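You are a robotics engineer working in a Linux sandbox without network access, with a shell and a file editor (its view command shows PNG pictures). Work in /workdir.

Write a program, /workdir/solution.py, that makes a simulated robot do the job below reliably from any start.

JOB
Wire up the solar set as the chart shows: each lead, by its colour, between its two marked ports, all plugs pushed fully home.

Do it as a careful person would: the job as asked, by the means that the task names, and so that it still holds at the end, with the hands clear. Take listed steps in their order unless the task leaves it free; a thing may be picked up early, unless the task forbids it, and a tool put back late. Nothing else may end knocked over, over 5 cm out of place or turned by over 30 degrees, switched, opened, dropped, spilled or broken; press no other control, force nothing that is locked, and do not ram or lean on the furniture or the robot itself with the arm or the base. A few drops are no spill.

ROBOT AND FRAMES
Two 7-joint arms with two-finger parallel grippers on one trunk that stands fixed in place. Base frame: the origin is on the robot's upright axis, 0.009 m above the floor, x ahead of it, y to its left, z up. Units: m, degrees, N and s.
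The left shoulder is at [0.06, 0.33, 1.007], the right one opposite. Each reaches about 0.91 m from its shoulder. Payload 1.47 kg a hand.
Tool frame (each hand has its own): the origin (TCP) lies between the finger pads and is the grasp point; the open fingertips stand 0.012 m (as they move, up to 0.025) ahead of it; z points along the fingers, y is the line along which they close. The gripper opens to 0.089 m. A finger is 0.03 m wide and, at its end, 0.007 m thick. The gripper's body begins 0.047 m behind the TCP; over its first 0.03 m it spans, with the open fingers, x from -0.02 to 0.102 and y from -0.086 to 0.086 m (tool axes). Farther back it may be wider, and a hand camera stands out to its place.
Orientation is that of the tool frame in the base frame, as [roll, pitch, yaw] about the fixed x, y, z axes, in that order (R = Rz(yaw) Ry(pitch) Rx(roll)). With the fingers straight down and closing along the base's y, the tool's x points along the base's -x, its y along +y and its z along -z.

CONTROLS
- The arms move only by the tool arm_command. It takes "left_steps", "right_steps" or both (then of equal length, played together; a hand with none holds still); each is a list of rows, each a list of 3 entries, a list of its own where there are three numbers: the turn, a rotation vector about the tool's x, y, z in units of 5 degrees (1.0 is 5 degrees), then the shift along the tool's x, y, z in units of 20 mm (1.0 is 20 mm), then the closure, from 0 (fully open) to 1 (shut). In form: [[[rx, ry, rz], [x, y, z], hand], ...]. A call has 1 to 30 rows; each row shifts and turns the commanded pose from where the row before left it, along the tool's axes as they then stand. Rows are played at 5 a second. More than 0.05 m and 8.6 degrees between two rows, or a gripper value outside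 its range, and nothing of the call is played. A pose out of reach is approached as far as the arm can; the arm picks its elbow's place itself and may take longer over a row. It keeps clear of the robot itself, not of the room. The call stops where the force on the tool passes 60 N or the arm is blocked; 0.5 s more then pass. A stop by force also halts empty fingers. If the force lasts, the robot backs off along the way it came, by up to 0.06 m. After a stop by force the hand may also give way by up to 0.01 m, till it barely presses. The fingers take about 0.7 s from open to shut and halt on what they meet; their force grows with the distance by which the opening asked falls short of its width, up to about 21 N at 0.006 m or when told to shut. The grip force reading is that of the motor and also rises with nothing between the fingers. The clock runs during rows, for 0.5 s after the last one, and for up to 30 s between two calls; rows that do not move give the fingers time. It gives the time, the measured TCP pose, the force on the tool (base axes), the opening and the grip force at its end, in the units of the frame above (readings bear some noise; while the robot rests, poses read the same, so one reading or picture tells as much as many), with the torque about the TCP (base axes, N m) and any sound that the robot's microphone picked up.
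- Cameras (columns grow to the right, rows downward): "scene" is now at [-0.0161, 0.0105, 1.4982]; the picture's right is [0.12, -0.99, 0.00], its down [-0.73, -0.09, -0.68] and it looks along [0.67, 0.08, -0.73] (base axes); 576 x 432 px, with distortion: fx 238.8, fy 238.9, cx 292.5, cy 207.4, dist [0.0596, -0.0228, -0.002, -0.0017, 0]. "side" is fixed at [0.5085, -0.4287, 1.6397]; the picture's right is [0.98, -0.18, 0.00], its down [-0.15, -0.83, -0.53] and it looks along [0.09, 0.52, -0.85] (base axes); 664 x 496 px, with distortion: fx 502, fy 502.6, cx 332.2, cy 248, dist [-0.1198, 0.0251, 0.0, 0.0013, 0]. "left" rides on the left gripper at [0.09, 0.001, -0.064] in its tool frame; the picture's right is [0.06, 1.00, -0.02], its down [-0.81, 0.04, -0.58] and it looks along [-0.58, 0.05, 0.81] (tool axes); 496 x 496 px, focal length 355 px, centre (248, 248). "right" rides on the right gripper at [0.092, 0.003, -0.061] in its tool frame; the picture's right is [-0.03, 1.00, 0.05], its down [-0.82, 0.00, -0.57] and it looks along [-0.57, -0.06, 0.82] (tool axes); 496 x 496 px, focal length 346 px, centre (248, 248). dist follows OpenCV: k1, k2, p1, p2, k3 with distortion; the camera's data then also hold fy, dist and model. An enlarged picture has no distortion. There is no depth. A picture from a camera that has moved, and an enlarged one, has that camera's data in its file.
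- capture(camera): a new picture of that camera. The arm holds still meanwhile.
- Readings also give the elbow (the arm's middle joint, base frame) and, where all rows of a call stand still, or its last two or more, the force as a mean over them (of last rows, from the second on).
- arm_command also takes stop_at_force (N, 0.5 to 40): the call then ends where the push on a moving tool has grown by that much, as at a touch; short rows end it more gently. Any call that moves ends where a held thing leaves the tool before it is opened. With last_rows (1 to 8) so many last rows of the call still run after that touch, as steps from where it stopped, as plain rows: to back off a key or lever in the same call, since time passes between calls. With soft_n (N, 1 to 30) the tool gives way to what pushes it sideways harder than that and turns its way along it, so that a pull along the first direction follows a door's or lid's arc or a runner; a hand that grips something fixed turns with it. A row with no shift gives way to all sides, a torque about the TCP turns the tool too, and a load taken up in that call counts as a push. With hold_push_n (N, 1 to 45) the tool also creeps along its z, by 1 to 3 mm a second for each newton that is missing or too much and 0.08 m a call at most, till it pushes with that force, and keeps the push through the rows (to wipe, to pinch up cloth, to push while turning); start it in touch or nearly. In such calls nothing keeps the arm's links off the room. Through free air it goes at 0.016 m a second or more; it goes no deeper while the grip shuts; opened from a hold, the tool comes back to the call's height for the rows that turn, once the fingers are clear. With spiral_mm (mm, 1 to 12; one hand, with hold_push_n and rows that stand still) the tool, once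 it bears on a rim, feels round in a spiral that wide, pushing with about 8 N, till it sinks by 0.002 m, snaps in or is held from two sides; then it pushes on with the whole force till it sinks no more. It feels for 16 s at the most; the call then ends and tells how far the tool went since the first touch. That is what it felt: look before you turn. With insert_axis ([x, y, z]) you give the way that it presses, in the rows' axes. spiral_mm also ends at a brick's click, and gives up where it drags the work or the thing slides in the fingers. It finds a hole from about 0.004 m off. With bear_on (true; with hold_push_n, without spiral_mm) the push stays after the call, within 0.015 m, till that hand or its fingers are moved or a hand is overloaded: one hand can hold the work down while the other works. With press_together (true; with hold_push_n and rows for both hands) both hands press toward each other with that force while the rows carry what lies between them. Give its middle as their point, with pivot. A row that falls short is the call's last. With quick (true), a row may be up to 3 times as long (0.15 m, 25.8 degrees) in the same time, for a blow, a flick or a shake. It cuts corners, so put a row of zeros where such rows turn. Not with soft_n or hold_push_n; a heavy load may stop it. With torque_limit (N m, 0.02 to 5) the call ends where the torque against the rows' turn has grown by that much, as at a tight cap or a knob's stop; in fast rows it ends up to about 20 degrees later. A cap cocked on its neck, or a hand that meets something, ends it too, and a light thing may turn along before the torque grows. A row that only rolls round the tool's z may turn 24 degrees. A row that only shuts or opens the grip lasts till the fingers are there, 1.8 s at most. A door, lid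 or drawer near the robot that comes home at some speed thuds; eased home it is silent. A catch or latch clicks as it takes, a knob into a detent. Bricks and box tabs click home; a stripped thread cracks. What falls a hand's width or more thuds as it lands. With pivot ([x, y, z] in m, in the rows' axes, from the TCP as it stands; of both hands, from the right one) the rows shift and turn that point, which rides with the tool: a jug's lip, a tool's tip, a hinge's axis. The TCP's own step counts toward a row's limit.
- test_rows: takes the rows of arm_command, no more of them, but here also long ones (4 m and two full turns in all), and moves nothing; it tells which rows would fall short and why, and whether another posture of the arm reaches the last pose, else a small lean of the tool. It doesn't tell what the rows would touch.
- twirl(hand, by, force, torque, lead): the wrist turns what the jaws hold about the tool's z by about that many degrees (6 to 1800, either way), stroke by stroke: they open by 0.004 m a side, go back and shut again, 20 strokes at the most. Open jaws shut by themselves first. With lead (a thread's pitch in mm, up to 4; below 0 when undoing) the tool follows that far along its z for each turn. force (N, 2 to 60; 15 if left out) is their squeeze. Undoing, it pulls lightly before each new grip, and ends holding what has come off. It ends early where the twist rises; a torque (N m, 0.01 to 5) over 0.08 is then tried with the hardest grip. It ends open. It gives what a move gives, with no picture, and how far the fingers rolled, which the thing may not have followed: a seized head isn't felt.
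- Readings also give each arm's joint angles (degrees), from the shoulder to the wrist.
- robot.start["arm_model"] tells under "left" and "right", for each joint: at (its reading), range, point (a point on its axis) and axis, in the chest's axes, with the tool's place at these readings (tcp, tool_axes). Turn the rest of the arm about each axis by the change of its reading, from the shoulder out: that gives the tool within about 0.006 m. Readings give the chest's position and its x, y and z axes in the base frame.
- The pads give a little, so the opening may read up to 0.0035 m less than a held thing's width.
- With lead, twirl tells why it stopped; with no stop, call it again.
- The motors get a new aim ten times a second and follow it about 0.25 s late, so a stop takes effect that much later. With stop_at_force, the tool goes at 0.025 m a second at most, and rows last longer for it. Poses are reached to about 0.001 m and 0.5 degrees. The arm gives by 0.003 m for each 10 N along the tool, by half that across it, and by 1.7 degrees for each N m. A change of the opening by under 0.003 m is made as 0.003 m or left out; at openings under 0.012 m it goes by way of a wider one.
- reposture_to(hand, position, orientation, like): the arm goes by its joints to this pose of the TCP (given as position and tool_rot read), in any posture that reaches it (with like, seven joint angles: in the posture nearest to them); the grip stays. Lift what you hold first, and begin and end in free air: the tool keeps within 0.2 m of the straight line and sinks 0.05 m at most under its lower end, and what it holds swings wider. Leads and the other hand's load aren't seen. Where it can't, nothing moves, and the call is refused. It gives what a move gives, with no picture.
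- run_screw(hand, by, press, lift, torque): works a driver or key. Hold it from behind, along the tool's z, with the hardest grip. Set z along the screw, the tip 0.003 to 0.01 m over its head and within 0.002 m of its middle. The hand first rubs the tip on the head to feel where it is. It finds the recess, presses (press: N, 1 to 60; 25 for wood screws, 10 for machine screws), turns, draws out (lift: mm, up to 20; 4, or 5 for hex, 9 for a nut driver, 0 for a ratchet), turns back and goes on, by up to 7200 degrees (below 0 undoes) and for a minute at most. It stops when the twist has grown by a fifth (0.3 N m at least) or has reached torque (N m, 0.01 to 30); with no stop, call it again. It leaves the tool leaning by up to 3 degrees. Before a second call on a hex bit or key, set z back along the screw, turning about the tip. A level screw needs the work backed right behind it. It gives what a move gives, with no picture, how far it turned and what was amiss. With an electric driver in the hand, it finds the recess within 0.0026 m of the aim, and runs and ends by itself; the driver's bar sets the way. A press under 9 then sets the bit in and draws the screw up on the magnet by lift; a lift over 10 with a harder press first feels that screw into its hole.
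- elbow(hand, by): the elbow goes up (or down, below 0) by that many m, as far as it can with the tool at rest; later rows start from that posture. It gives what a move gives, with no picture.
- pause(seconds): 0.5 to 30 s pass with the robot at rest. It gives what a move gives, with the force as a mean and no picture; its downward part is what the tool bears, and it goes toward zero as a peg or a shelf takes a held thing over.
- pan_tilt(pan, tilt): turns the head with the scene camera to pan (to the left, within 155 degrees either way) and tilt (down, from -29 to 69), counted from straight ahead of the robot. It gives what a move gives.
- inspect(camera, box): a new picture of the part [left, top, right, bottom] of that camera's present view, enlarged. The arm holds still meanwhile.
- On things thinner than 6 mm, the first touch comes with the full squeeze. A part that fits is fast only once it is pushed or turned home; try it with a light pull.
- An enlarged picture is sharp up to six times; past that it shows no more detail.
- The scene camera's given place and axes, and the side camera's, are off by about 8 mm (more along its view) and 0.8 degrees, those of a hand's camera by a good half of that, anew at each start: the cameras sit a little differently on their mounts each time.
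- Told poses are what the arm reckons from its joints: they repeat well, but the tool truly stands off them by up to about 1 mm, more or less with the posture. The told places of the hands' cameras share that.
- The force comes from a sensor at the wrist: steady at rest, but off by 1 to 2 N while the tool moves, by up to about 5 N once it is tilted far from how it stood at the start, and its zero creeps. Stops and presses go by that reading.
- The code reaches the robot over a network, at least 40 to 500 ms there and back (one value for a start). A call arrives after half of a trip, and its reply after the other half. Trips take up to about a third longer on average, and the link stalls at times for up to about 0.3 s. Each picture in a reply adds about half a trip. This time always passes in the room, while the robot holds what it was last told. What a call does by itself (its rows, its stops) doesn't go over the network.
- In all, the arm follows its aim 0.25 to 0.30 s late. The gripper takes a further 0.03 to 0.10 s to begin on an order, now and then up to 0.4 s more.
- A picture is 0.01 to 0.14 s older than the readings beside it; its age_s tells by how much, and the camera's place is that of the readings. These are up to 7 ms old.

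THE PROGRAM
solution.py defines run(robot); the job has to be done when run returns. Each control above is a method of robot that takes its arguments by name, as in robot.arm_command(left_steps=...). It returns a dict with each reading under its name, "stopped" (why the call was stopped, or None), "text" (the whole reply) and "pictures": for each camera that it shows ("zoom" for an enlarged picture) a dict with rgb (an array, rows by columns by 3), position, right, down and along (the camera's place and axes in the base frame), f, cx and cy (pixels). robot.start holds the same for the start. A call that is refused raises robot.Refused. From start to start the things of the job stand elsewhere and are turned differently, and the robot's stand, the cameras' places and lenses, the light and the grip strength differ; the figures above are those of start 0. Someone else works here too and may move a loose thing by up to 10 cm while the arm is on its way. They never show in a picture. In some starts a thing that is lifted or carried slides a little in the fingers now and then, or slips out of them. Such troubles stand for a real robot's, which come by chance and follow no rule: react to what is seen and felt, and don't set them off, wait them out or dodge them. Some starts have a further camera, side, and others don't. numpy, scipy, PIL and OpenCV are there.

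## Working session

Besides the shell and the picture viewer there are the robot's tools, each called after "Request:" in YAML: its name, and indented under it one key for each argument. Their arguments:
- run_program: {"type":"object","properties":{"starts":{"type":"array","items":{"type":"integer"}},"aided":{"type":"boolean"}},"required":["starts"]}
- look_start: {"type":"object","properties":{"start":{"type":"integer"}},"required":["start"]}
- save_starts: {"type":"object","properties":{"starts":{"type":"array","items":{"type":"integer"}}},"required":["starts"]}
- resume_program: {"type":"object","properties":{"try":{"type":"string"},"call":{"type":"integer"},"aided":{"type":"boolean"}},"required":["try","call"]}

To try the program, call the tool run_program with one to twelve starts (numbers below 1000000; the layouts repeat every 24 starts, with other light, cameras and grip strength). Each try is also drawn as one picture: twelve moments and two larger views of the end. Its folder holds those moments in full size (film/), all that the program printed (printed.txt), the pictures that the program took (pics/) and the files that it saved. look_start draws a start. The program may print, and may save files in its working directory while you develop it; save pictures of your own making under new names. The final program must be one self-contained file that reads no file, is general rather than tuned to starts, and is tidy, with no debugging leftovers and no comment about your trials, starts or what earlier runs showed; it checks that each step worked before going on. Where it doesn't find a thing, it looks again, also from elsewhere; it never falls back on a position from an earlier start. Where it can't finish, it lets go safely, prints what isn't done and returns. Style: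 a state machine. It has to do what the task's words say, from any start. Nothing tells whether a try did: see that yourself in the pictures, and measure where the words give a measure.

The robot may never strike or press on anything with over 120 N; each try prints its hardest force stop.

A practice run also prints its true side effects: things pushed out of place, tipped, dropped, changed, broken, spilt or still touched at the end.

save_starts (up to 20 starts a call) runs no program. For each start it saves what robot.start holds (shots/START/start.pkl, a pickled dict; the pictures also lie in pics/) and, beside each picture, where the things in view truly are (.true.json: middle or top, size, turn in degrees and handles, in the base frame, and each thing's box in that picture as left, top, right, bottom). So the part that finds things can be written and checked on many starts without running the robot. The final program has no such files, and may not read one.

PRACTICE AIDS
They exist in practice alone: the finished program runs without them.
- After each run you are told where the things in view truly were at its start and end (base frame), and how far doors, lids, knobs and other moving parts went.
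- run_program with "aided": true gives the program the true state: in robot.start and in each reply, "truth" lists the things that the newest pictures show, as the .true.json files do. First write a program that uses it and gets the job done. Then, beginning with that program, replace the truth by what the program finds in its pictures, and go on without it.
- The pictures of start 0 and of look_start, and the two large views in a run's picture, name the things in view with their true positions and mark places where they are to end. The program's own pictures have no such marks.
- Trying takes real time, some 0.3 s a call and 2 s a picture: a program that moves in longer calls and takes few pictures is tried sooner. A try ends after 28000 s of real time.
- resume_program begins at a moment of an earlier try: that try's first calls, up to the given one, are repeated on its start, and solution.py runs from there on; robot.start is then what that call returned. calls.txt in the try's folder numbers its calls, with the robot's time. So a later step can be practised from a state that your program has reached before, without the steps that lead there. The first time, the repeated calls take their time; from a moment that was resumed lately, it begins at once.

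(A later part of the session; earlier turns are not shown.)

```bash
cd /workdir && sed -n 420,780p src/70_machine.py
```

```text
            start = at_height(arm.aim, start[2])

    def slacken(self, arm):
        """Goes a little way with the pull of a taut cord, or else toward the devices, where the cords are fast."""
        goal = arm.aim + unit(at_height(arm.force, 0) + 2 * ahead(self.bench.heading)) * 0.025
        if self.bench.clearance(goal, arm.aim_axes, 0.035) > 5 * MM:
            arm.move(goal, stop_at_force=15)

    # ------------------------------------------------------------ plugging in

    def measure_port(self):
        arm, port, partner = self.errand.arm, self.errand.port, self.partner(self.errand.port)
        if port.missed_by.count(arm) > 1:
            self.bench.sightings[arm].clear()
        self.bench.measure(arm, port)
        if partner.kind != port.kind and not partner.filled:    # the plug may turn out to be the one for that port
            with contextlib.suppress(Setback):
                self.bench.measure(arm, partner)
        return self.take_plug

    def carrying_way(self, grip, port):
        """From a grip up, out from the devices and over the other plugs to a stand before the port."""
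        stand = socket_pose(self.bench, port, 0.04, 0.02)
        start = grip.position - ahead(heading_of(grip.axes[:, 0])) * DRAW_BACK * grip.crossed
        lifted = at_height(start, stand[0][2])
        clear = lifted - ahead(self.bench.heading) * max(0.085 - self.bench.out_of(lifted), 0)
        return [(start + UP * HEEL_GAP, grip.axes), (lifted, grip.axes), (clear, grip.axes), stand]

    def take_plug(self):
        bench, errand, arm = self.bench, self.errand, self.errand.arm
        view, plug = self.look_at_plug(errand.grip.axes)
        errand.plug = plug
        grip = plug_grip(bench, view, arm, plug, errand.port)
        if not grip or grip.crowd > CROWDED:
            DBG.log('crowd', grip and grip.crowd)  # DBG
            if grip:
                self.crowded.add(errand.port)
                errand.port.attempts -= 1
                DBG.log('SETBACK no room')  # DBG
                return self.survey
            self.failures.append(errand)
            raise Setback(f'the {arm.name} hand cannot get at the {plug.colour} plug')
        errand.grip = grip
        way = self.carrying_way(grip, errand.port)
        table = self.lower_onto(grip, way + [socket_pose(bench, errand.port, -0.015)],
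                                (2.2 if len(bench.touches) > 1 else 4.5) * MM)
        error = self.seat_in_fingers(table)
        if grip.crossed:
            self.draw_back()
            if not (errand.port.springy or self.view.sheet.read(self.view.hanging, plug.middle)[0] > 0.5):
                errand.port.springy = True
                arm.set_opening(grip.opening)       # a plug that lay on a cord sinks level
                error = self.seat_in_fingers(table)
                errand.port.springy = False
        DBG.log('width', arm.width, plug.width, plug.length, plug.score, arm.force, grip.cost, grip.crowd, grip.crossed)  # DBG
        DBG.inhand(self, 'shut')  # DBG
        self.check_hold(error)
        bench.touches.append(table)
        bench.update_row()
        return self.carry_plug

    def draw_back(self):
        """Slides the plug between the fingers back from under another lead, or off it."""
        grip, arm = self.errand.grip, self.errand.arm
        goal = arm.aim - ahead(heading_of(grip.axes[:, 0])) * DRAW_BACK
        arm.move(arm.aim + UP * 1.5 * MM)
        if not arm.move(goal + UP * 1.5 * MM, stop_at_force=8):
            raise Setback(f'the {self.errand.port.colour} plug is caught')
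        arm.move(goal)

    def seat_in_fingers(self, table):
        """Grips the plug on the table, anew if need be; gives how much too far it sticks out of the fingers.

        If it wedges askew, the hand turns to it; where there is no room for that, a finger nudges it round."""
        errand, arm, opening = self.errand, self.errand.arm, self.errand.grip.opening
        error = self.shut_on_plug(table)
        for _ in range(3):
            if abs(error) < 2 * MM and not errand.askew:
                break
            heading, skew = heading_of(arm.aim_axes[:, 0]), errand.skew * errand.askew
            heel = arm.aim + arm.aim_axes @ HEEL + ahead(heading) * error
            for turn, nudge in ((skew, 0), (0, -1.3 * MM * skew), (0, 0)):
                axes = tool_axes(heading + turn, TILT)
                pose = heel + leftward(heading) * nudge - axes @ HEEL, axes
                if self.bench.clearance(*pose, opening) > 3 * MM and arm.kinematics.comfort(*pose) > 0:
                    break
            arm.set_opening(opening)
            arm.move(*pose, stride=2 * MM, twist=3.0, stop_at_force=10)
            error = self.shut_on_plug(table)
        return error

    def shut_on_plug(self, table):
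        """Shuts the fingers on the plug on the table; gives how much too far it sticks out of them."""
        errand, arm, partner = self.errand, self.errand.arm, self.partner(self.errand.port)
        arm.set_opening(0)
        if plug_kind(partner.colour, arm.width) != errand.port.kind and not partner.filled:
            errand.port = partner if arm in partner.as_seen_by else errand.port
        self.check_width()
        shoulder = arm.position + arm.axes @ HEEL + ahead(heading_of(arm.axes[:, 2])) * SHOULDER_LEAD
        height = max(PLUG_SIZES[errand.port.kind][1], (arm.width - MM) * (errand.port.kind == 'round'))
        errand.shoulder = arm.axes.T @ (at_height(shoulder, table + height / 2) - arm.position)
        return self.sight_shoulder()

    def sight_shoulder(self):
        """Looks by how much the held plug sticks out of the fingers farther than it should."""
        errand, arm = self.errand, self.errand.arm
        heading, guess = heading_of(arm.axes[:, 2]), arm.position + arm.axes @ errand.shoulder
        view = arm.camera.enlarge_about(guess, 0.025)
        guess = arm.position + arm.axes @ errand.shoulder
        shoulder, errand.skew = held_shoulder(view, errand.port.colour, arm.width, guess, heading)
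        errand.shoulder = arm.axes.T @ (shoulder - arm.position)
        DBG.log('hold', (shoulder - guess) @ ahead(heading) * 1000, arm.width, errand.shoulder[1] * -1000, errand.skew)  # DBG
        return (arm.axes @ (errand.shoulder - HEEL)) @ ahead(heading) - SHOULDER_LEAD

    def check_width(self):
        port, width = self.errand.port, self.errand.arm.width
        cornerwise = 1.45 if port.kind == 'round' else 1.22
        most = cornerwise if self.errand.grip.crowd < 5 else 1.15
        if not 0.85 < width / PLUG_SIZES[port.kind][0] < most or plug_kind(port.colour, width) != port.kind:
            DBG.log('bad width', width)  # DBG
            raise Setback(f'the fingers are not shut on the {port.colour} plug alone')

    def check_hold(self, error=None):
        """The fingers have to hold the right plug alone, and it has to stand clear of their toes."""
        self.check_width()
        if not -3 * MM < (self.sight_shoulder() if error is None else error) < 4 * MM or self.errand.askew:
            raise Setback(f'the {self.errand.port.colour} plug does not sit well in the fingers')

    def carry_plug(self):
        errand, arm = self.errand, self.errand.arm
        arm.move(arm.aim + UP * 4 * MM)
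        if not arm.follow(self.carrying_way(errand.grip, errand.port)[1:], stop_at_force=8):
            self.slacken(arm)
            raise Setback(f'the {errand.port.colour} plug did not come along')
        DBG.inhand(self, 'carried')  # DBG
        self.check_hold()
        return self.line_up

    def line_up(self):
        """Looks at the port from where the held plug was looked at, so that the camera's errors cancel."""
        errand, arm, heading = self.errand, self.errand.arm, self.bench.heading
        errand.socket = errand.port.place_for(arm)
        view = arm.camera.enlarge_about(errand.socket, 0.025)
        pixel = sight_port(view, errand.port, errand.socket, heading, 5 * MM)
        if pixel is not None:
            aside = (view.on_plane(pixel, errand.socket, ahead(heading)) - errand.socket) @ leftward(heading)
            DBG.log('aside', errand.port.kind, aside * 1000, (view.on_plane(pixel, errand.socket, ahead(heading)) - errand.socket)[2] * 1000, errand.shoulder[1] * -1000)  # DBG
            errand.socket = errand.socket + leftward(heading) * aside * (abs(aside) < 4 * MM)
        else: DBG.log('aside', errand.port.kind, 'none')  # DBG
        arm.aim, arm.aim_axes = arm.position, arm.axes
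        return self.push_plug

    def push_plug(self):
        """Pushes the held plug home; where its tip meets the rim, it tries again a little higher or lower."""
        bench, errand, arm, port = self.bench, self.errand, self.errand.arm, self.errand.port
        inward, axes, tip = ahead(bench.heading), tool_axes(bench.heading, TILT), PLUG_SIZES[port.kind][2]

        def gap(position):
            return (errand.socket - position - axes @ errand.shoulder) @ inward

        def enough(force, gain):
            depth = tip - gap(arm.position)
            if depth < 2.3 * MM and gain < 0.4 * MM:
                return force > most_on_rim * (0.6 if depth < 0.2 * MM else 1)
            return force > (25 if depth > tip + 3 * MM else HARDEST_PUSH)       # that deep, the toes meet the face

        for left, up, most_on_rim in AIMS[len(port.missed_by) % len(AIMS)]:
            before = (errand.socket - axes @ errand.shoulder - inward * (tip + 3 * MM)
                      + (leftward(bench.heading) * left + UP * up) * MM)
            slack = arm.aim - arm.position
            way = [(at_height(before - inward * 3 * MM + slack, arm.aim[2]), axes), (before + slack, axes)]
            errand.missed = True
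            if not arm.follow(way, 0.006):
                break
            arm.settle(before, 0.3 * MM)
            DBG.begin(port, gap, before)  # DBG
            reached = arm.push(inward, enough)
            DBG.log('pushed', gap(reached) * 1000, arm.heard)  # DBG
            if not arm.heard_snap() and gap(reached) < tip - 3.5 * MM and self.sight_shoulder() < -tip:
                break       # the plug has given way in the fingers
            if arm.heard_snap() or gap(reached) < tip - 3.5 * MM:
                port.filled, port.plugged_by, port.plug_length = True, arm, errand.plug.length
                errand.missed = port.snapped = False
                self.crowded.clear()
                self.let_go(arm, arm.width + 0.01)
                DBG.inhand(self, 'left')  # DBG
                return self.check_plug
            arm.move(before - inward * 6 * MM, stride=2 * MM)
            self.check_hold()
        raise Setback(f'the {port.colour} plug did not go into {port}')

    # ------------------------------------------------------------ seeing that the plugs are home

    def next_check(self):
        self.errand = None
        if not self.to_check:
            return self.survey
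        port = self.to_check.pop()
        port.plugged_by.heard.clear()
        self.errand = Errand(port, Grip(port.plugged_by, *socket_pose(self.bench, port), 0.026))
        return self.check_plug

    def check_plug(self):
        """Looks from above how far the plug in a port stands off the device's face."""
        bench, errand, arm, port = self.bench, self.errand, self.errand.arm, self.errand.port
        self.checked.add(port)
        snapped = arm.heard_snap()
        port.home = port.home or snapped
        to_rear = -ahead(bench.heading) * port.plug_length
        view = bench.look_down(arm, port.colour, port.as_seen_by[arm] + to_rear, tool_axes(bench.heading, TILT))
        rear = Plug(port.colour, port.place_for(arm) + to_rear, bench.heading)
        DBG.near(self, view, [])  # DBG
        body = view.area([port.colour], rear.middle, rear.heading, range(-2, 14), range(-4, 5))
        gap = view.body_end(rear, -1, -3 * MM, 8 * MM)
        unmoved, errand.gap = errand.presses and abs(gap - errand.gap) < MM, gap
        port.filled = snapped and body > 60 or not bench.shows_empty(arm, port)
        DBG.log('gap', port, port.filled, body, gap * 1000, snapped)  # DBG
        seen = port.filled and (body > 60 or port.colour == 'black')
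        errand.snapped |= snapped
        port.snapped |= snapped
        if errand.snapped:      # the gap then mostly tells by how much the plug's length was misjudged
            widest = (4 if unmoved else 2.5 if snapped else 1.2) * MM
        else:
            widest = 1.2 * MM if errand.presses > 1 else FLUSH
        port.home = seen and port.snapped and gap < widest
        if port.home and (snapped or errand.presses > 1):
            port.plug_length += gap
        bench.update_row()
        if port.home or not port.filled:
            return self.next_check
        return self.press_plug if errand.presses < 3 else self.pull_plug

    def reach_around(self, position, axes):
        """Brings the open fingers down around a plug that is in its port, and shuts them."""
        arm, port = self.errand.arm, self.errand.port
        above = position + UP * 0.03
        for opening, force in ((0.026, 5), (0.04, 8)):
            if self.bench.fly(arm, above, axes, opening, [(position, axes)]):
                if arm.move(position, stop_at_force=force):
                    break
                arm.move(above)
        else:
            raise Setback(f'the fingers cannot get at the plug in {port}')
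        arm.settle(position)
        arm.set_opening(0)
        DBG.log('boot', arm.width, arm.force)  # DBG

    def press_plug(self):
        """Pushes a plug farther in: first by its body, which also rights it, then with the toes behind its body."""
        errand, arm, port = self.errand, self.errand.arm, self.errand.port
        inward, axes = ahead(self.bench.heading), tool_axes(self.bench.heading, TILT)
        shoulder = port.place_for(arm) - inward * errand.gap
        if errand.presses:
            start = shoulder - inward * (port.plug_length + 2.5 * MM) - axes @ TOE
        else:
            start = shoulder - inward * (SHOULDER_LEAD + 2 * MM) - UP * 0.012 - axes @ HEEL
        self.reach_around(start, axes)
        if arm.width < 2 * MM and not errand.presses:
            port.filled = False
            raise Setback(f'there is no plug in {port}')
        DBG.begin(port, lambda p: errand.gap + (start - p) @ inward)  # DBG
        if arm.width > CORD_WIDTH:
            travel = errand.gap + (6 if errand.presses else 3) * MM
            arm.push(inward, lambda force, gain: force > HARDEST_PUSH or (arm.position - start) @ inward > travel)
        DBG.log('pressed', (arm.position - start) * 1000, arm.heard)  # DBG
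        self.let_go(arm, 0.026)
        errand.presses += 1
        self.checked -= {near for near in self.checked if near.home and level_distance(near.point, port.point) < 0.12}
        return self.check_plug

    def pull_plug(self):
        """Takes hold of a plug that will not go home, to lay it down and begin afresh."""
        port = self.errand.port
        if port.attempts < MOST_ATTEMPTS:
            self.reach_around(*socket_pose(self.bench, port, self.errand.gap))
            port.filled = False
            self.bench.update_row()
        raise Setback(f'the {port.colour} plug does not go home in {port}')

    # ------------------------------------------------------------ setbacks and the end

    def lay_down(self, errand):
        """Puts what the fingers hold on the table; from the height of the ports, on a free spot close by."""
        bench, arm = self.bench, errand.arm
        heel, axes = arm.aim + arm.aim_axes @ HEEL, arm.aim_axes
        if heel[2] > bench.table + 0.025:
            heading = heading_of(axes[:, 0])
            spots = [bench.spot(bench.left_of(heel) + left, out)
                     for left in (0, 0.03, -0.03, 0.06, -0.06) for out in (0.06, 0.09, 0.12)]
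            spot = min(spots, key=lambda spot: 8 * level_distance(spot, heel) + resting_cost(
                bench, self.view, Plug(errand.port.colour, spot + ahead(heading) * 0.012, heading), errand.port))
            arm.move(arm.aim - ahead(bench.heading) * max(0.06 - bench.out_of(heel), 0), stop_at_force=30)
            high = max(arm.aim[2], bench.table + 0.085)
            arm.follow([(at_height(arm.aim, high), axes), (at_height(spot - axes @ HEEL, high), axes)], stop_at_force=8)
        arm.move(at_height(arm.aim, bench.table - (axes @ HEEL)[2] + 2 * MM), stop_at_force=5)

    def spread_lead(self, errand):
        """Carries a plug away from its lead's fast end, since it is a tight loop that twists a plug onto its edge."""
        bench, arm, partner = self.bench, errand.arm, self.partner(errand.port)
        side = np.sign(bench.left_of(errand.port.point) - bench.left_of(partner.point))
        heel = bench.spot(bench.left_of(errand.port.point) + side * self.dice.uniform(0.05, 0.09), 0.125, 0.02)
        axes = tool_axes(bench.heading + side * self.dice.uniform(70, 110), TILT)
        way = [(arm.aim + UP * 0.02, arm.aim_axes), (heel - axes @ HEEL, axes)]
        if partner.filled and min(bench.clearance(*pose, 0.025) for pose in arm.rows(way, 0.02, 10)[1]) > 0:
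            DBG.log('spread')  # DBG
            if arm.can_follow(way) and not arm.follow(way, stop_at_force=5):
                self.slacken(arm)
            self.lay_down(errand)

    def tip_over(self, errand):
        """Rolls the hand about a flat plug that it holds on edge, so that the plug will fall onto its face."""
        bench, arm = self.bench, errand.arm
        pivot, poses = arm.aim + arm.aim_axes @ HEEL, []
        for angle in self.dice.permutation([55, -55]):
            roll = Rotation.from_rotvec(ahead(heading_of(arm.aim_axes[:, 0])) * angle, degrees=True).as_matrix()
            position, axes = pivot + roll @ (arm.aim - pivot), roll @ arm.aim_axes
            position[2] = bench.table + 3 * MM - (hand_outline(0.025) @ axes[2]).min()
            poses.append((position, axes))
        for position, axes in poses:
            way = [(at_height(arm.aim, position[2] + 0.025), arm.aim_axes), (position + UP * 0.012, axes), (position, axes)]
            if bench.clearance(position, axes, 0.025) > 5 * MM and bench.wrist_passes(arm, way) and arm.can_follow(way):
                DBG.log('tip over', position)  # DBG
                arm.follow(way, stop_at_force=8)
                return

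    def recover(self):
        """Lays down whatever the hand holds and takes the hand away."""
        errand, arm = self.errand, self.errand.arm
        self.errand = None
        if errand.hold is not None:
            self.failures.append(errand)
        if errand.missed:
            errand.port.missed_by.append(arm)
        if arm.closure == 1 and arm.width > MM:
            self.lay_down(errand)
            if errand.plug and errand.port.kind != 'round' and 7.5 * MM < arm.width < 10.8 * MM:
                self.spread_lead(errand)
                self.tip_over(errand)
        if arm.aim[2] < self.bench.table + 0.1:
            self.let_go(arm, max(arm.width + 0.01 * (arm.closure == 1), 0.02))
        return self.next_check

    def finish(self):
        for port in self.bench.ports:
            if not port.home:
                print(f'Not done: the {port.colour} lead is not home in {port}.')
        for arm in self.bench.arms:
            self.bench.park(arm)
        DBG.end(self)  # DBG


def run(robot):
    Wiring(robot).run()
```

```bash
cd /workdir && cat src/60_grips.py src/40_leads.py
```

```text
# ---------------------------------------------------------------- planning grips

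SHOULDER_LEAD = 24.5 * MM   # of a held plug's body ahead of the heel, so that the toe stays off the face
HEEL_GAP = 0.5 * MM         # between the heel and the table while the fingers shut
DRAW_BACK = 0.035           # by which a plug is drawn out from under, or off, another lead
SPARE_LENGTH = 0.2          # by which a lead is longer than the way between its ports
CROWDED = 25                # square mm of other leads under the fingers that rule out a grip


@dataclass(eq=False)
class Grip:
    arm: Arm
    position: np.ndarray    # of the TCP with the fingers on the table
    axes: np.ndarray
    opening: float
    cost: float = 0.0
    crowd: float = 0.0      # square mm of other leads under the fingers
    crossed: bool = False   # another lead passes over or under the plug's front
    raised: bool = False    # the fingers are to shut above the cords that lie beside a plug


def socket_pose(bench, port, out=0.0, up=0.0):
    """About where the hand stands with a plug's body that far out from its port and over it."""
    axes = tool_axes(bench.heading, TILT)
    return port.point - ahead(bench.heading) * (SHOULDER_LEAD + out) + UP * (up - 5 * MM) - axes @ HEEL, axes


def plug_pose(bench, plug, skew=0.0):
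    """The hand's pose to take a plug from behind; the pads turn a plug that lies askew to them."""
    axes = tool_axes(plug.heading + skew, TILT)
    heel = plug.point(plug.length / 2 - SHOULDER_LEAD) + leftward(plug.heading) * -4 * MM * np.radians(skew)
    return at_height(heel, bench.table) - axes @ HEEL, axes


def plug_grip(bench, view, arm, plug, port):
    """The best grip with which this arm can take a plug straight to its port, or None."""
    others, width = other_colours(plug.colour), PLUG_SIZES[port.kind][0]
    if plug.colour == 'black':
        width = float(np.clip(plug.width, width, 17 * MM))
    area = functools.partial(view.area, point=plug.middle, heading=plug.heading, alongs=range(-20, -3))
    crossed = area(others, alongs=range(-3, 30), lefts=range(-11, 12)) > 8
    draws = [np.zeros(3), -ahead(plug.heading) * DRAW_BACK][:1 + crossed]
    if min(bench.table_margin(plug.point(-0.01) + draw) for draw in draws) < 2 * MM:
        return None
    beside = int((width + view.smear(plug.middle, leftward(plug.heading), 12 * MM)) / 2 / MM) + 3
    grips = []
    for skew, play in itertools.product((0, 10, -10, 20, -20), (11 * MM, 6.5 * MM)):
        position, axes = plug_pose(bench, plug, skew)
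        opening = width + play + 0.25 * MM * abs(skew)
        poses = [(position + draw, axes) for draw in draws]
        comfort = min(arm.kinematics.comfort(*pose) for pose in poses + [socket_pose(bench, port, -0.015)])
        if comfort > 0 and min(bench.clearance(*pose, opening) for pose in poses) > 3 * MM:
            half = int(opening / 2 / MM) + 8
            crowd = area(others, lefts=range(-half, half + 1)) + sum(
                area([plug.colour], lefts=side) for side in (range(beside, half), range(1 - half, 1 - beside)))
            wedging = abs(skew) / (5 if port.kind == 'usb_a' else 15)
            cost = wedging + (play < 10 * MM) * 0.5 + min(crowd / 20, 3) + crossed + max(0.08 - comfort, 0) * 25
            grips.append(Grip(arm, position, axes, opening, cost, crowd, crossed))
    return min(grips, key=lambda grip: grip.cost, default=None)


def drag_grip(bench, view, arms, colour, point, heading, thickness):
    """The best grip on a lead where it passes a point in this heading, or None.

    Close to the devices the hand only fits in askew; the heels then turn the lead as they shut."""
    if bench.table_margin(point) < 5 * MM:
        return None
    leans, on_plug = [(20, 0), (0, 0), (40, 0), (40, 20), (55, 20)], thickness > 2 * CORD_WIDTH
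    if not on_plug:
        leans += [(45, 35), (45, 45), (55, 45), (55, 55)]
    grips = []
    for turn, side, (tilt, skew) in itertools.product((0, 180), (1, -1), leans):
        way, opening = heading + turn + side * skew, thickness + (13 + skew / 8) * MM
        axes = tool_axes(way, tilt)
        position = at_height(point - axes @ (HEEL if tilt else (HEEL + TOE) / 2), bench.table - (axes @ HEEL)[2])
        if (side < 0 and skew == 0) or bench.clearance(position, axes, opening) < 3 * MM:
            continue
        half = int(opening / 2 / MM) + 9
        under = range(-17, 18, 2) if tilt == 0 else range(-6, 24, 2) if tilt == 20 else range(-10, 14, 2)
        crowd = view.area(other_colours(colour), point, way, under, range(-half, half + 1))
        raised = on_plug and crowd > 10
        unease = min(crowd / 60, 2) + 0.5 + tilt / 30 if raised else min(crowd / 20, 6) + abs(tilt - 20) / 60
        for arm in arms:
            comfort = arm.kinematics.comfort(position, axes)
            awkward = abs(wrap(way - heading_of(point - arm.kinematics.shoulder)))
            cost = unease + (skew / 45) ** 2 + max(0.08 - comfort, 0) * 25 + max(awkward - 90, 0) / 60
            if comfort > 0.01:
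                grips.append(Grip(arm, position, axes, opening, cost, crowd, raised=raised))
    return min(grips, key=lambda grip: grip.cost, default=None)


def cord_grip(bench, view, colour, cord, index):
    """The best grip of either arm on a cord at one of its points, or None."""
    heading = heading_of(cord[index - 2] - cord[index + 2])
    return drag_grip(bench, view, bench.arms, colour, cord[index], heading, CORD_WIDTH)


def trailed(line, shift):
    """Where the points of a limp cord end up when its last point is drawn along a shift."""
    line = line.copy()
    lengths = np.linalg.norm(np.diff(line, axis=0), axis=1)
    for _ in range(8):
        line[-1] += shift / 8
        for i in range(len(line) - 2, -1, -1):
            line[i] = line[i + 1] + unit(line[i] - line[i + 1]) * lengths[i]
    return line


def hindrance(line, plugs):
    """How much a cord along this line is in the way of the fingers that are to take these plugs."""
    cost = 0.0
    for plug in plugs:
        gaps = np.linalg.norm((line[:, None] - plug.point(np.array([0.005, -0.015, -0.04])))[..., :2], axis=-1).min(0)
        cost += np.max(np.clip(2 - gaps / 0.017, 0, 1) * (1, 1, 0.5))
    return float(cost)


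def resting_cost(bench, view, plug, port):
    """How badly a place suits a plug that is to be taken from there to its port."""
    pose, socket = plug_pose(bench, plug), socket_pose(bench, port)
    comfort = max(min(arm.kinematics.comfort(*pose), arm.kinematics.comfort(*socket) * 10) for arm in bench.arms)
    crowd = view.area(other_colours(plug.colour), plug.middle, plug.heading, range(-28, 33, 3), range(-24, 25, 3))
    return (max(0.018 - bench.clearance(*pose, 0.025), 0) * 150 + max(0.04 - comfort, 0) * 100
            + max(0.045 - bench.table_margin(plug.middle), 0) * 150 + crowd / 70)


def end_plug(colour, line):
    """The plug with which a lead along this line begins."""
    return Plug(colour, line[0] + unit(line[1] - line[0]) * BODY_LENGTH / 2, heading_of(line[0] - line[1]))


def following(line):
    """The share of a sideways move of a cord's first point that each of its points makes."""
    return np.clip(1 - np.arange(len(line)) * CORD_STEP / 0.25, 0, 1)[:, None]


def shoved(line, shift):
    """Where a springy cord ends up when its first point is shifted: it bends sideways, but passes a push on."""
    along = unit(line[min(40, len(line) - 1)] - line[0])
    push = along * max(shift @ along, 0)
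    return line + push + following(line) * (shift - push)


def nears_edge(bench, line, moved):
    """Whether a move takes a cord to the table's edge, or the plug at its end close to it."""
    margin = np.where(np.arange(len(line)) < len(line) - 8, 0.006, 0.025)
    return np.any(bench.table_margin(moved) < np.minimum(bench.table_margin(line) - 2 * MM, margin))


def best_drag(bench, view, port, tail, rest, tether, others, chance):
    """Cost, shift and turn for the hand that holds the last point of a lead's tail, to bring its plug into the open.

    `rest` is the lead beyond the hold, `tether` the place where that is fast, if it is."""
    hold = tail[-1]
    links = tail[np.unique(np.linspace(0, len(tail) - 1, max(len(tail) // 6, 2)).astype(int))]
    to_port = wrap(bench.heading - heading_of(links[0] - links[1]))
    hindrance_now = hindrance(np.vstack([tail, rest]), others)
    best = (np.inf, np.zeros(3), 0.0)
    for left, out in itertools.product(np.arange(-0.12, 0.121, 0.03), np.arange(0.055, 0.176, 0.02)):
        goal = at_height(bench.spot(bench.left_of(hold) + left, out), hold[2])
        shift = goal - hold
        if bench.table_margin(goal) < 0.02 or not 0.02 < np.linalg.norm(shift) < 0.135:
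            continue
        if tether is not None and level_distance(goal, tether) > max(0.85 * len(rest) * CORD_STEP,
                                                                     level_distance(hold, tether)):
            continue
        limp, beyond = trailed(links, shift), shoved(rest, shift)
        slack = level_distance(beyond[-1], rest[-1])
        if tether is not None:      # the slack has nowhere to go but outward
            share = np.linspace(0, 1, len(rest))[:, None]
            beyond += (rest[-1] - beyond[-1]) * share - ahead(bench.heading) * 0.6 * slack * np.sin(np.pi * share)
        brushed = view.sheet.read(view.hanging, np.linspace(hold, goal, 12)).mean()
        hugging = np.clip((0.045 - bench.out_of(limp)) / 0.03, 0, 1).sum()
        base = (np.linalg.norm(shift) * (6 + 50 * brushed) + 8 * slack + 0.7 * hugging
                + 1.5 * (hindrance(np.vstack([limp, beyond]), others) - hindrance_now) + chance())
        for turn in (0.0, float(np.clip(to_port, -35, 35))):
            stiff = goal + Rotation.from_euler('z', turn, degrees=True).apply(links - hold)
            swung = beyond + np.radians(turn) * np.cross(UP, beyond - goal) * following(rest)
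            if (nears_edge(bench, rest, beyond) or nears_edge(bench, rest, swung)
                    or nears_edge(bench, tail[::-1], shoved(tail[::-1], shift))):
                continue
            cost = base + abs(turn) / 200
            for line in (stiff if len(tail) < 40 else limp, limp if len(tail) > 12 else links + shift):
                plug = end_plug(port.colour, line)
                cost += resting_cost(bench, view, plug, port) / 2 + level_distance(plug.middle, port.point)
            best = min(best, (cost, shift, turn), key=lambda option: option[0])
    return best


def best_clearing(bench, line, index, plug, others, chance):
    """Cost, shift and turn for the hand that holds a lead at one of its points, to take it off another's plug."""
    bulge = np.exp(-0.5 * ((np.arange(len(line)) - index) * CORD_STEP / 0.06) ** 2)[:, None]
    across = heading_of(line[index + 2] - line[index - 2]) + 90
    best = (np.inf, np.zeros(3), 0.0)
    for turn, length in itertools.product((-30, 0, 30, 150, 180, 210), (0.035, 0.05)):
        shift = ahead(across + turn) * length
        moved = line + bulge * shift
        if bench.out_of(moved[index]) > 0.05 and not nears_edge(bench, line, moved):
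            stretch = np.linalg.norm(np.diff(moved, axis=0), axis=1).sum() - (len(line) - 1) * CORD_STEP
            cost = 1.5 * hindrance(moved, [plug]) + hindrance(moved, others) - hindrance(line, others)
            best = min(best, (cost + 30 * max(stretch, 0) + chance(), shift, 0.0), key=lambda option: option[0])
    return best


def hauling_way(bench, view, arm, port, tether, cord):
    """Cost and poses for the open fingers to draw a cord that hangs from the table along its top, past the port."""
    side = np.sign(bench.left_of(port.point) - bench.left_of(tether))
    far = np.clip(bench.left_of(port.point) + side * SPARE_LENGTH, *np.add(bench.table_edges[:2], (0.04, -0.04)))
    options = []
    for hold in cord[(bench.table_margin(cord) > 0.02) & (bench.out_of(cord) > 0.08)][::2]:
        out = bench.out_of(hold)
        for last_out in (out, (out + 0.09) / 2, 0.09):
            corners = [at_height(hold, bench.table), bench.spot(far - side * 0.14, out), bench.spot(far, last_out)]
            heels = np.vstack([np.linspace(a, b, 5) for a, b in zip(corners, corners[1:])])
            swept = view.sheet.stroke(heels + ahead(bench.heading) * 5 * MM, 0.03)
            cost = sum((swept * view.layers[colour]).sum() for colour in other_colours(port.colour)) / 200
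            options.append((cost + 4 * (out + last_out), heels))
    cost, heels = min(options, key=lambda option: option[0], default=(np.inf, []))
    poses, shoulder = [], arm.kinematics.shoulder
    for heel in heels:
        axes = tool_axes(heading_of(heel - shoulder), np.interp(level_distance(heel, shoulder), (0.4, 0.85), (5, 50)))
        poses.append((heel - axes @ HEEL, axes))
        if arm.kinematics.comfort(*poses[-1]) < 0.01 or bench.clearance(*poses[-1], 0.05) < 5 * MM:
            return cost + 20 * level_distance(heel, heels[-1]), poses[:-1]
    return cost, poses


# ---------------------------------------------------------------- finding the leads

HUES = {'red': (-45, 24), 'yellow': (24, 85), 'green': (85, 182), 'blue': (182, 275)}
BODY_LENGTH = 26 * MM
CORD_WIDTH = 4 * MM
CORD_STEP = 5 * MM      # between the points of a traced cord
# Usual width and height of the body, and length of the metal tip, of each kind of plug.
PLUG_SIZES = {'round': (12.5 * MM, 11.5 * MM, 8.7 * MM), 'usb_a': (16.3 * MM, 9.0 * MM, 8.5 * MM),
              'usb_c': (13.2 * MM, 9.0 * MM, 6.5 * MM)}


def plug_kind(colour, width):
    if colour != 'black':
        return 'round'
    return 'usb_a' if width > 14.7 * MM else 'usb_c'


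@dataclass(eq=False)
class Plug:
    colour: str
    middle: np.ndarray      # of its body
    heading: float          # in which its tip points
    score: float = 0.0
    width: float = 0.0
    length: float = BODY_LENGTH

    def point(self, along, left=0.0):
        return (self.middle + np.multiply.outer(along, ahead(self.heading))
                + np.multiply.outer(left, leftward(self.heading)))


def lead_layers(image, ground, step, black_expected):
    """For each colour of lead, how surely (0 to 1) each pixel shows it against the ground.

    What is dark beside another lead counts as its shadow, unless the black lead is expected there."""
    hue, saturation = hue_and_saturation(image, ground)
    brightness = ((image + 2) / (ground + 2)).max(-1)
    within = {colour: (hue - low) % 360 < high - low for colour, (low, high) in HUES.items()}
    chroma = saturation * brightness - np.where(within['blue'], 0.22, 0.1)      # shadows and gloss are bluish
    vivid = np.clip((saturation - 0.2) / 0.2, 0, 1) * np.clip(chroma / 0.08, 0, 1)
    layers = {colour: vivid * within[colour] for colour in HUES}
    plain = (vivid < 0.5) & ~grown(opened(vivid > 0.8, MM / step), 3.5 * MM / step)     # clear of the other leads
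    grey = image.mean(-1) + 2
    sharp = grey < 0.62 * cv2.dilate(np.minimum(grey, ground.mean(-1) * 1.2), disc(MM / step + 2))
    dark = (brightness < 0.4 + 0.12 * step / MM) | closed(sharp, 1.5 * MM / step) & (brightness < 0.54)
    core = opened(dark & plain | (brightness < 0.42) & (vivid < 0.3) & black_expected, MM / step)
    rim = ndimage.binary_propagation(core, mask=core | sharp & (brightness < 0.62) & plain)
    glossy = opened(closed(rim, 9 * MM / step) & (grey < 0.82 * ground.mean(-1)) & (vivid < 0.5), 4.5 * MM / step)
    matt = np.clip((0.68 - brightness) / 0.16, 0, 1) * (1 - vivid) * (grown(core, 4 * MM / step) | rim)
    black = np.maximum(matt, glossy | ndimage.binary_fill_holes(matt > 0.5) & closed(matt > 0.5, 3 * MM / step) & (matt < 0.5))
    parts, count = ndimage.label(grown(black > 0.5, 6 * MM / step))
    areas = ndimage.sum(black, parts, range(count + 1)) * (step / MM) ** 2
    layers['black'] = black * (areas > (100 if black_expected else 220))[parts]
    cover = np.max(list(layers.values()), 0)        # a plug goes on under a cord that lies on it
    return {colour: np.maximum(layer, cover * closed(layer > 0.5, 3 * MM / step)).astype(np.float32)
            for colour, layer in layers.items()}


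def other_colours(colour):
    return [other for other in COLOURS if other != colour]


def grid(alongs, lefts):
    return np.stack(np.meshgrid(alongs, lefts), -1).reshape(-1, 2) * MM


def falling_edge(profile, places):
    """Where a profile falls most steeply."""
    fall = -np.gradient(profile)
    near = (np.abs(places - places[fall.argmax()]) < 1.0 * MM) & (fall >= 0.5 * fall.max())
    return float(np.average(places[near], weights=fall[near])) if fall.max() > 0 else float(places.mean())


def held_shoulder(view, colour, width, guess, heading):
    """The middle of the body's front of a plug between the fingers, and by how many degrees it sits askew."""
    sheet = Sheet(guess + UP * 2 * MM, ahead(heading), leftward(heading), 30 * MM, 32 * MM, 0.15 * MM)
    light = np.log(cv2.GaussianBlur(sheet.draw([view])[0], (0, 0), 2) + 5)
    if colour == 'black':
        ink = -light.mean(-1)
    else:
        ink = light @ np.cos(np.radians(np.mean(HUES[colour]) - np.array([0, 120, 240])))
    fall = -np.array(np.gradient(ink)[::-1])
    fall /= np.sqrt(np.hypot(*fall) + 1e-3)
    corner, flat = 2.2 * MM, width / 2 - 2.2 * MM
    outline = [(0, left) for left in np.linspace(-flat, flat, 9)]
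    outline += [(side * angle, side * flat) for side in (1, -1) for angle in (20, 40, 60, 80)]
    fits = []
    for skew in range(-24, 25, 2):
        score = 0
        for angle, left in outline:
            outward = ahead(skew + angle)[:2]
            cell = np.int32(np.round(((leftward(skew) * left - ahead(skew) * corner)[:2] + outward * corner) / sheet.step))
            score = score + np.roll(np.tensordot(outward, fall, 1), -cell, (1, 0))
        fits.append((*peaks(score, 9, -np.inf, 1)[0], skew))
    _, col, row, skew = max(fits)
    return at_height(sheet.point(col, row), guess[2]), skew


class TopView:
    """The table redrawn from above at the height of the plugs' middles, with the leads marked."""

    def __init__(self, sheet, views, bare, sought):
        self.sheet, self.eye = sheet, views[0].origin
        image, seen = sheet.draw(views)
        self.image = cv2.GaussianBlur(image, (0, 0), 0.7)
        self.visible = seen & bare
        layers = lead_layers(self.image, self.ground(), sheet.step, sought == 'black')
        self.layers = {colour: layer * self.visible for colour, layer in layers.items()}
        self.hanging = np.zeros(sheet.shape, np.float32)     # where a cord is known to be off the table

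    def ground(self):
        """The colour that each pixel would have without the leads."""
        usual = np.median(self.image[self.visible] if self.visible.any() else self.image[0], 0)
        skip = max(int(3 * MM / self.sheet.step), 1)
        coarse = np.where(self.visible[..., None], self.image, usual)[::skip, ::skip]
        coarse = cv2.copyMakeBorder(np.uint8(coarse), 12, 12, 12, 12, cv2.BORDER_REFLECT)
        return cv2.resize(cv2.medianBlur(coarse, 23)[12:-12, 12:-12].astype(np.float32), self.sheet.shape[::-1])

    def smear(self, point, direction, height):
        """How much wider a thing of this height looks in that direction, seen at a slant."""
        sight = point - self.eye
        return 0.7 * height * np.abs(direction @ sight / sight[2])

    def plugs(self, colour):
        """The loose plugs of one colour, the surest first."""
        layer, step = self.layers[colour], self.sheet.step
        solid = cv2.GaussianBlur(layer, (0, 0), 4.5 * MM / step)
        found = [self.plug_at(colour, self.sheet.point(col, row))
                 for _, col, row in peaks(solid, int(12 * MM / step), 0.55, 12)]
        plugs = []
        for plug in sorted(found, key=lambda plug: -plug.score):
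            if plug.score > 0.62 and all(level_distance(plug.middle, other.middle) > 0.012 for other in plugs):
                plugs.append(self.sharpened(plug))
        return plugs

    def plug_at(self, colour, point):
        """The best fit near a point of a plug's outline: a body, bare around, with a boot behind."""
        plug = Plug(colour, point, 0.0)
        spare = 1.5 if colour == 'black' else 0
        for turns, shifts in ((np.arange(0, 360, 15), grid(range(-8, 9, 2), (-2, 0, 2))),
                              (np.arange(-12, 13, 3), grid((-1, 0, 1), (-1, 0, 1)))):
            middle, heading, plug.score = plug.middle, plug.heading, -9
            for angle in heading + turns:
                frame = np.array([ahead(angle), leftward(angle)])
                long, wide = self.smear(point, frame, 10) / 2
                parts = [(1.0, grid(np.linspace(-10 - long, 10 + long, 6), (-4 - wide, 0, 4 + wide))),
                         (-0.5, grid(range(-10, 11, 4), (-9 - wide - spare, 9 + wide + spare))),
                         (-0.4, grid((16.5 + long, 19 + long, 24 + long), (-4, 0, 4))),
                         (-0.2, grid((-17 - long, -21 - long), (-6.5 - wide, 6.5 + wide))),
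                         (0.35, grid((-16 - long, -19 - long, -22, -25, -28), (0,)))]
                middles = middle + shifts @ frame
                scores = sum(weight * self.sheet.read(self.layers[colour], middles[:, None] + spots @ frame).mean(1)
                             for weight, spots in parts) - 0.35
                if scores.max() > plug.score:
                    plug.middle, plug.heading, plug.score = middles[scores.argmax()], wrap(angle), float(scores.max())
        return plug

    def ink(self, colour):
        return -np.log(self.image.mean(-1) + 5) if colour == 'black' else self.layers[colour]

    def body_end(self, plug, way, least, most):
        """How far ahead of (way 1) or behind (way -1) the plug's middle its body ends."""
        along, ink = np.arange(least, most, 0.2 * MM), self.ink(plug.colour)
        return falling_edge(sum(self.sheet.read(ink, plug.point(way * along, left * MM))
                                for left in (-4.8, -4, 4, 4.8)), along)

    def area(self, colours, point, heading, alongs, lefts):
        """How many square mm of a patch about a point, given in mm along and left of a heading, show these leads."""
        patch = point + grid(alongs, lefts) @ [ahead(heading), leftward(heading)]
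        shown = np.max([self.sheet.read(self.layers[colour], patch) for colour in colours], 0) > 0.6
        return float(shown.sum() * alongs.step * lefts.step)

    def sharpened(self, plug):
        """The plug with its pose and size taken from the four edges of its body."""
        ink = self.ink(plug.colour)
        across = np.arange(4, 13.5, 0.2) * MM
        stations = np.arange(-9, 10, 3) * MM
        sides = np.array([[side * falling_edge(self.sheet.read(ink, plug.point(station, side * across)), across)
                           for side in (1, -1)] for station in stations])
        centres = sides.mean(1)
        slope = np.median([(centres[j] - centres[i]) / (stations[j] - stations[i])
                           for i, j in itertools.combinations(range(len(stations)), 2) if j > i + 1])
        plug.middle = plug.point(0.0, np.median(centres - slope * stations))
        plug.heading += float(np.clip(np.degrees(slope), -10, 10))
        plug.width = np.median(sides[:, 0] - sides[:, 1]) - self.smear(plug.middle, leftward(plug.heading), 9 * MM)
        rear = self.body_end(plug, -1, 9 * MM, (21 if plug.colour == 'black' else 17.5) * MM)
        front = self.body_end(plug, 1, 22.5 * MM - rear, 31 * MM - rear)
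        plug.middle = plug.point((front - rear) / 2)
        plug.length = float(np.clip(front + rear - self.smear(plug.middle, ahead(plug.heading), 9 * MM), 0.024, 0.030))
        return plug

    def cord(self, colour, *ends):
        """Points along one lead from end to end; the first end, or both, may be given."""
        parts, count = ndimage.label(opened(self.layers[colour] > 0.5, MM / self.sheet.step))
        in_the_open = opened(self.visible, 0.02 / self.sheet.step)      # not just a shadow between two devices
        areas = ndimage.sum(in_the_open, parts, range(count + 1)) * self.sheet.step ** 2
        points = self.sheet.points[(parts > 0) & (areas[parts] > 50 * MM ** 2)]
        if len(points) < 50:
            return np.zeros((0, 3))
        cells = np.unique(np.round(points / 0.008), axis=0, return_inverse=True)[1].ravel()
        points = np.stack([np.bincount(cells, column) / np.bincount(cells) for column in points.T], 1)
        gaps = np.linalg.norm(points[:, None] - points, axis=-1)
        pieces = csgraph.connected_components(gaps < 0.15, directed=False)[1]
        keep = pieces == np.bincount(pieces).argmax()
        points, gaps = points[keep], gaps[keep][:, keep]
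        ways, steps = csgraph.dijkstra(gaps * (1 + gaps / 0.04), directed=False, return_predecessors=True)
        given = [np.linalg.norm(points - end, axis=1).argmin() for end in ends]
        first = given[0] if given else ways.max(1).argmax()
        path = given[1:] or [ways[first].argmax()]
        while path[-1] != first:
            path.append(steps[first, path[-1]])
        line = points[path[::-1]]
        run = np.append(0, np.cumsum(np.linalg.norm(np.diff(line, axis=0), axis=1)))
        even = np.stack([np.interp(np.arange(0, run[-1], CORD_STEP), run, column) for column in line.T], 1)
        return ndimage.gaussian_filter1d(even, 1.2, axis=0, mode='nearest')

    def hanging_cord(self, colour, sockets, plugs):
        """Points along a lead from the first of the sockets that it hangs from; redraws it where it truly is."""
        line = self.cord(colour, sockets[0])
        run = np.arange(len(line)) * CORD_STEP
        rise = np.interp(np.minimum(run, run[::-1]) if len(sockets) == 2 else run, (0, 0.05, 0.15), (0.032, 0.025, 0))
        line = line + (self.eye - line) * (rise / (self.eye[2] - line[:, 2]))[:, None]
        self.layers[colour] = np.max([self.sheet.stroke(np.vstack([sockets[0], line, *sockets[1:]]), 3 * MM)] + [
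            self.sheet.stroke(plug.point(np.array([-8 * MM, 8 * MM])), plug.width) for plug in plugs], 0)
        for point in line[rise > 5 * MM]:
            self.hanging = np.maximum(self.hanging, self.sheet.stroke([point, point], 0.04))
        return line
```

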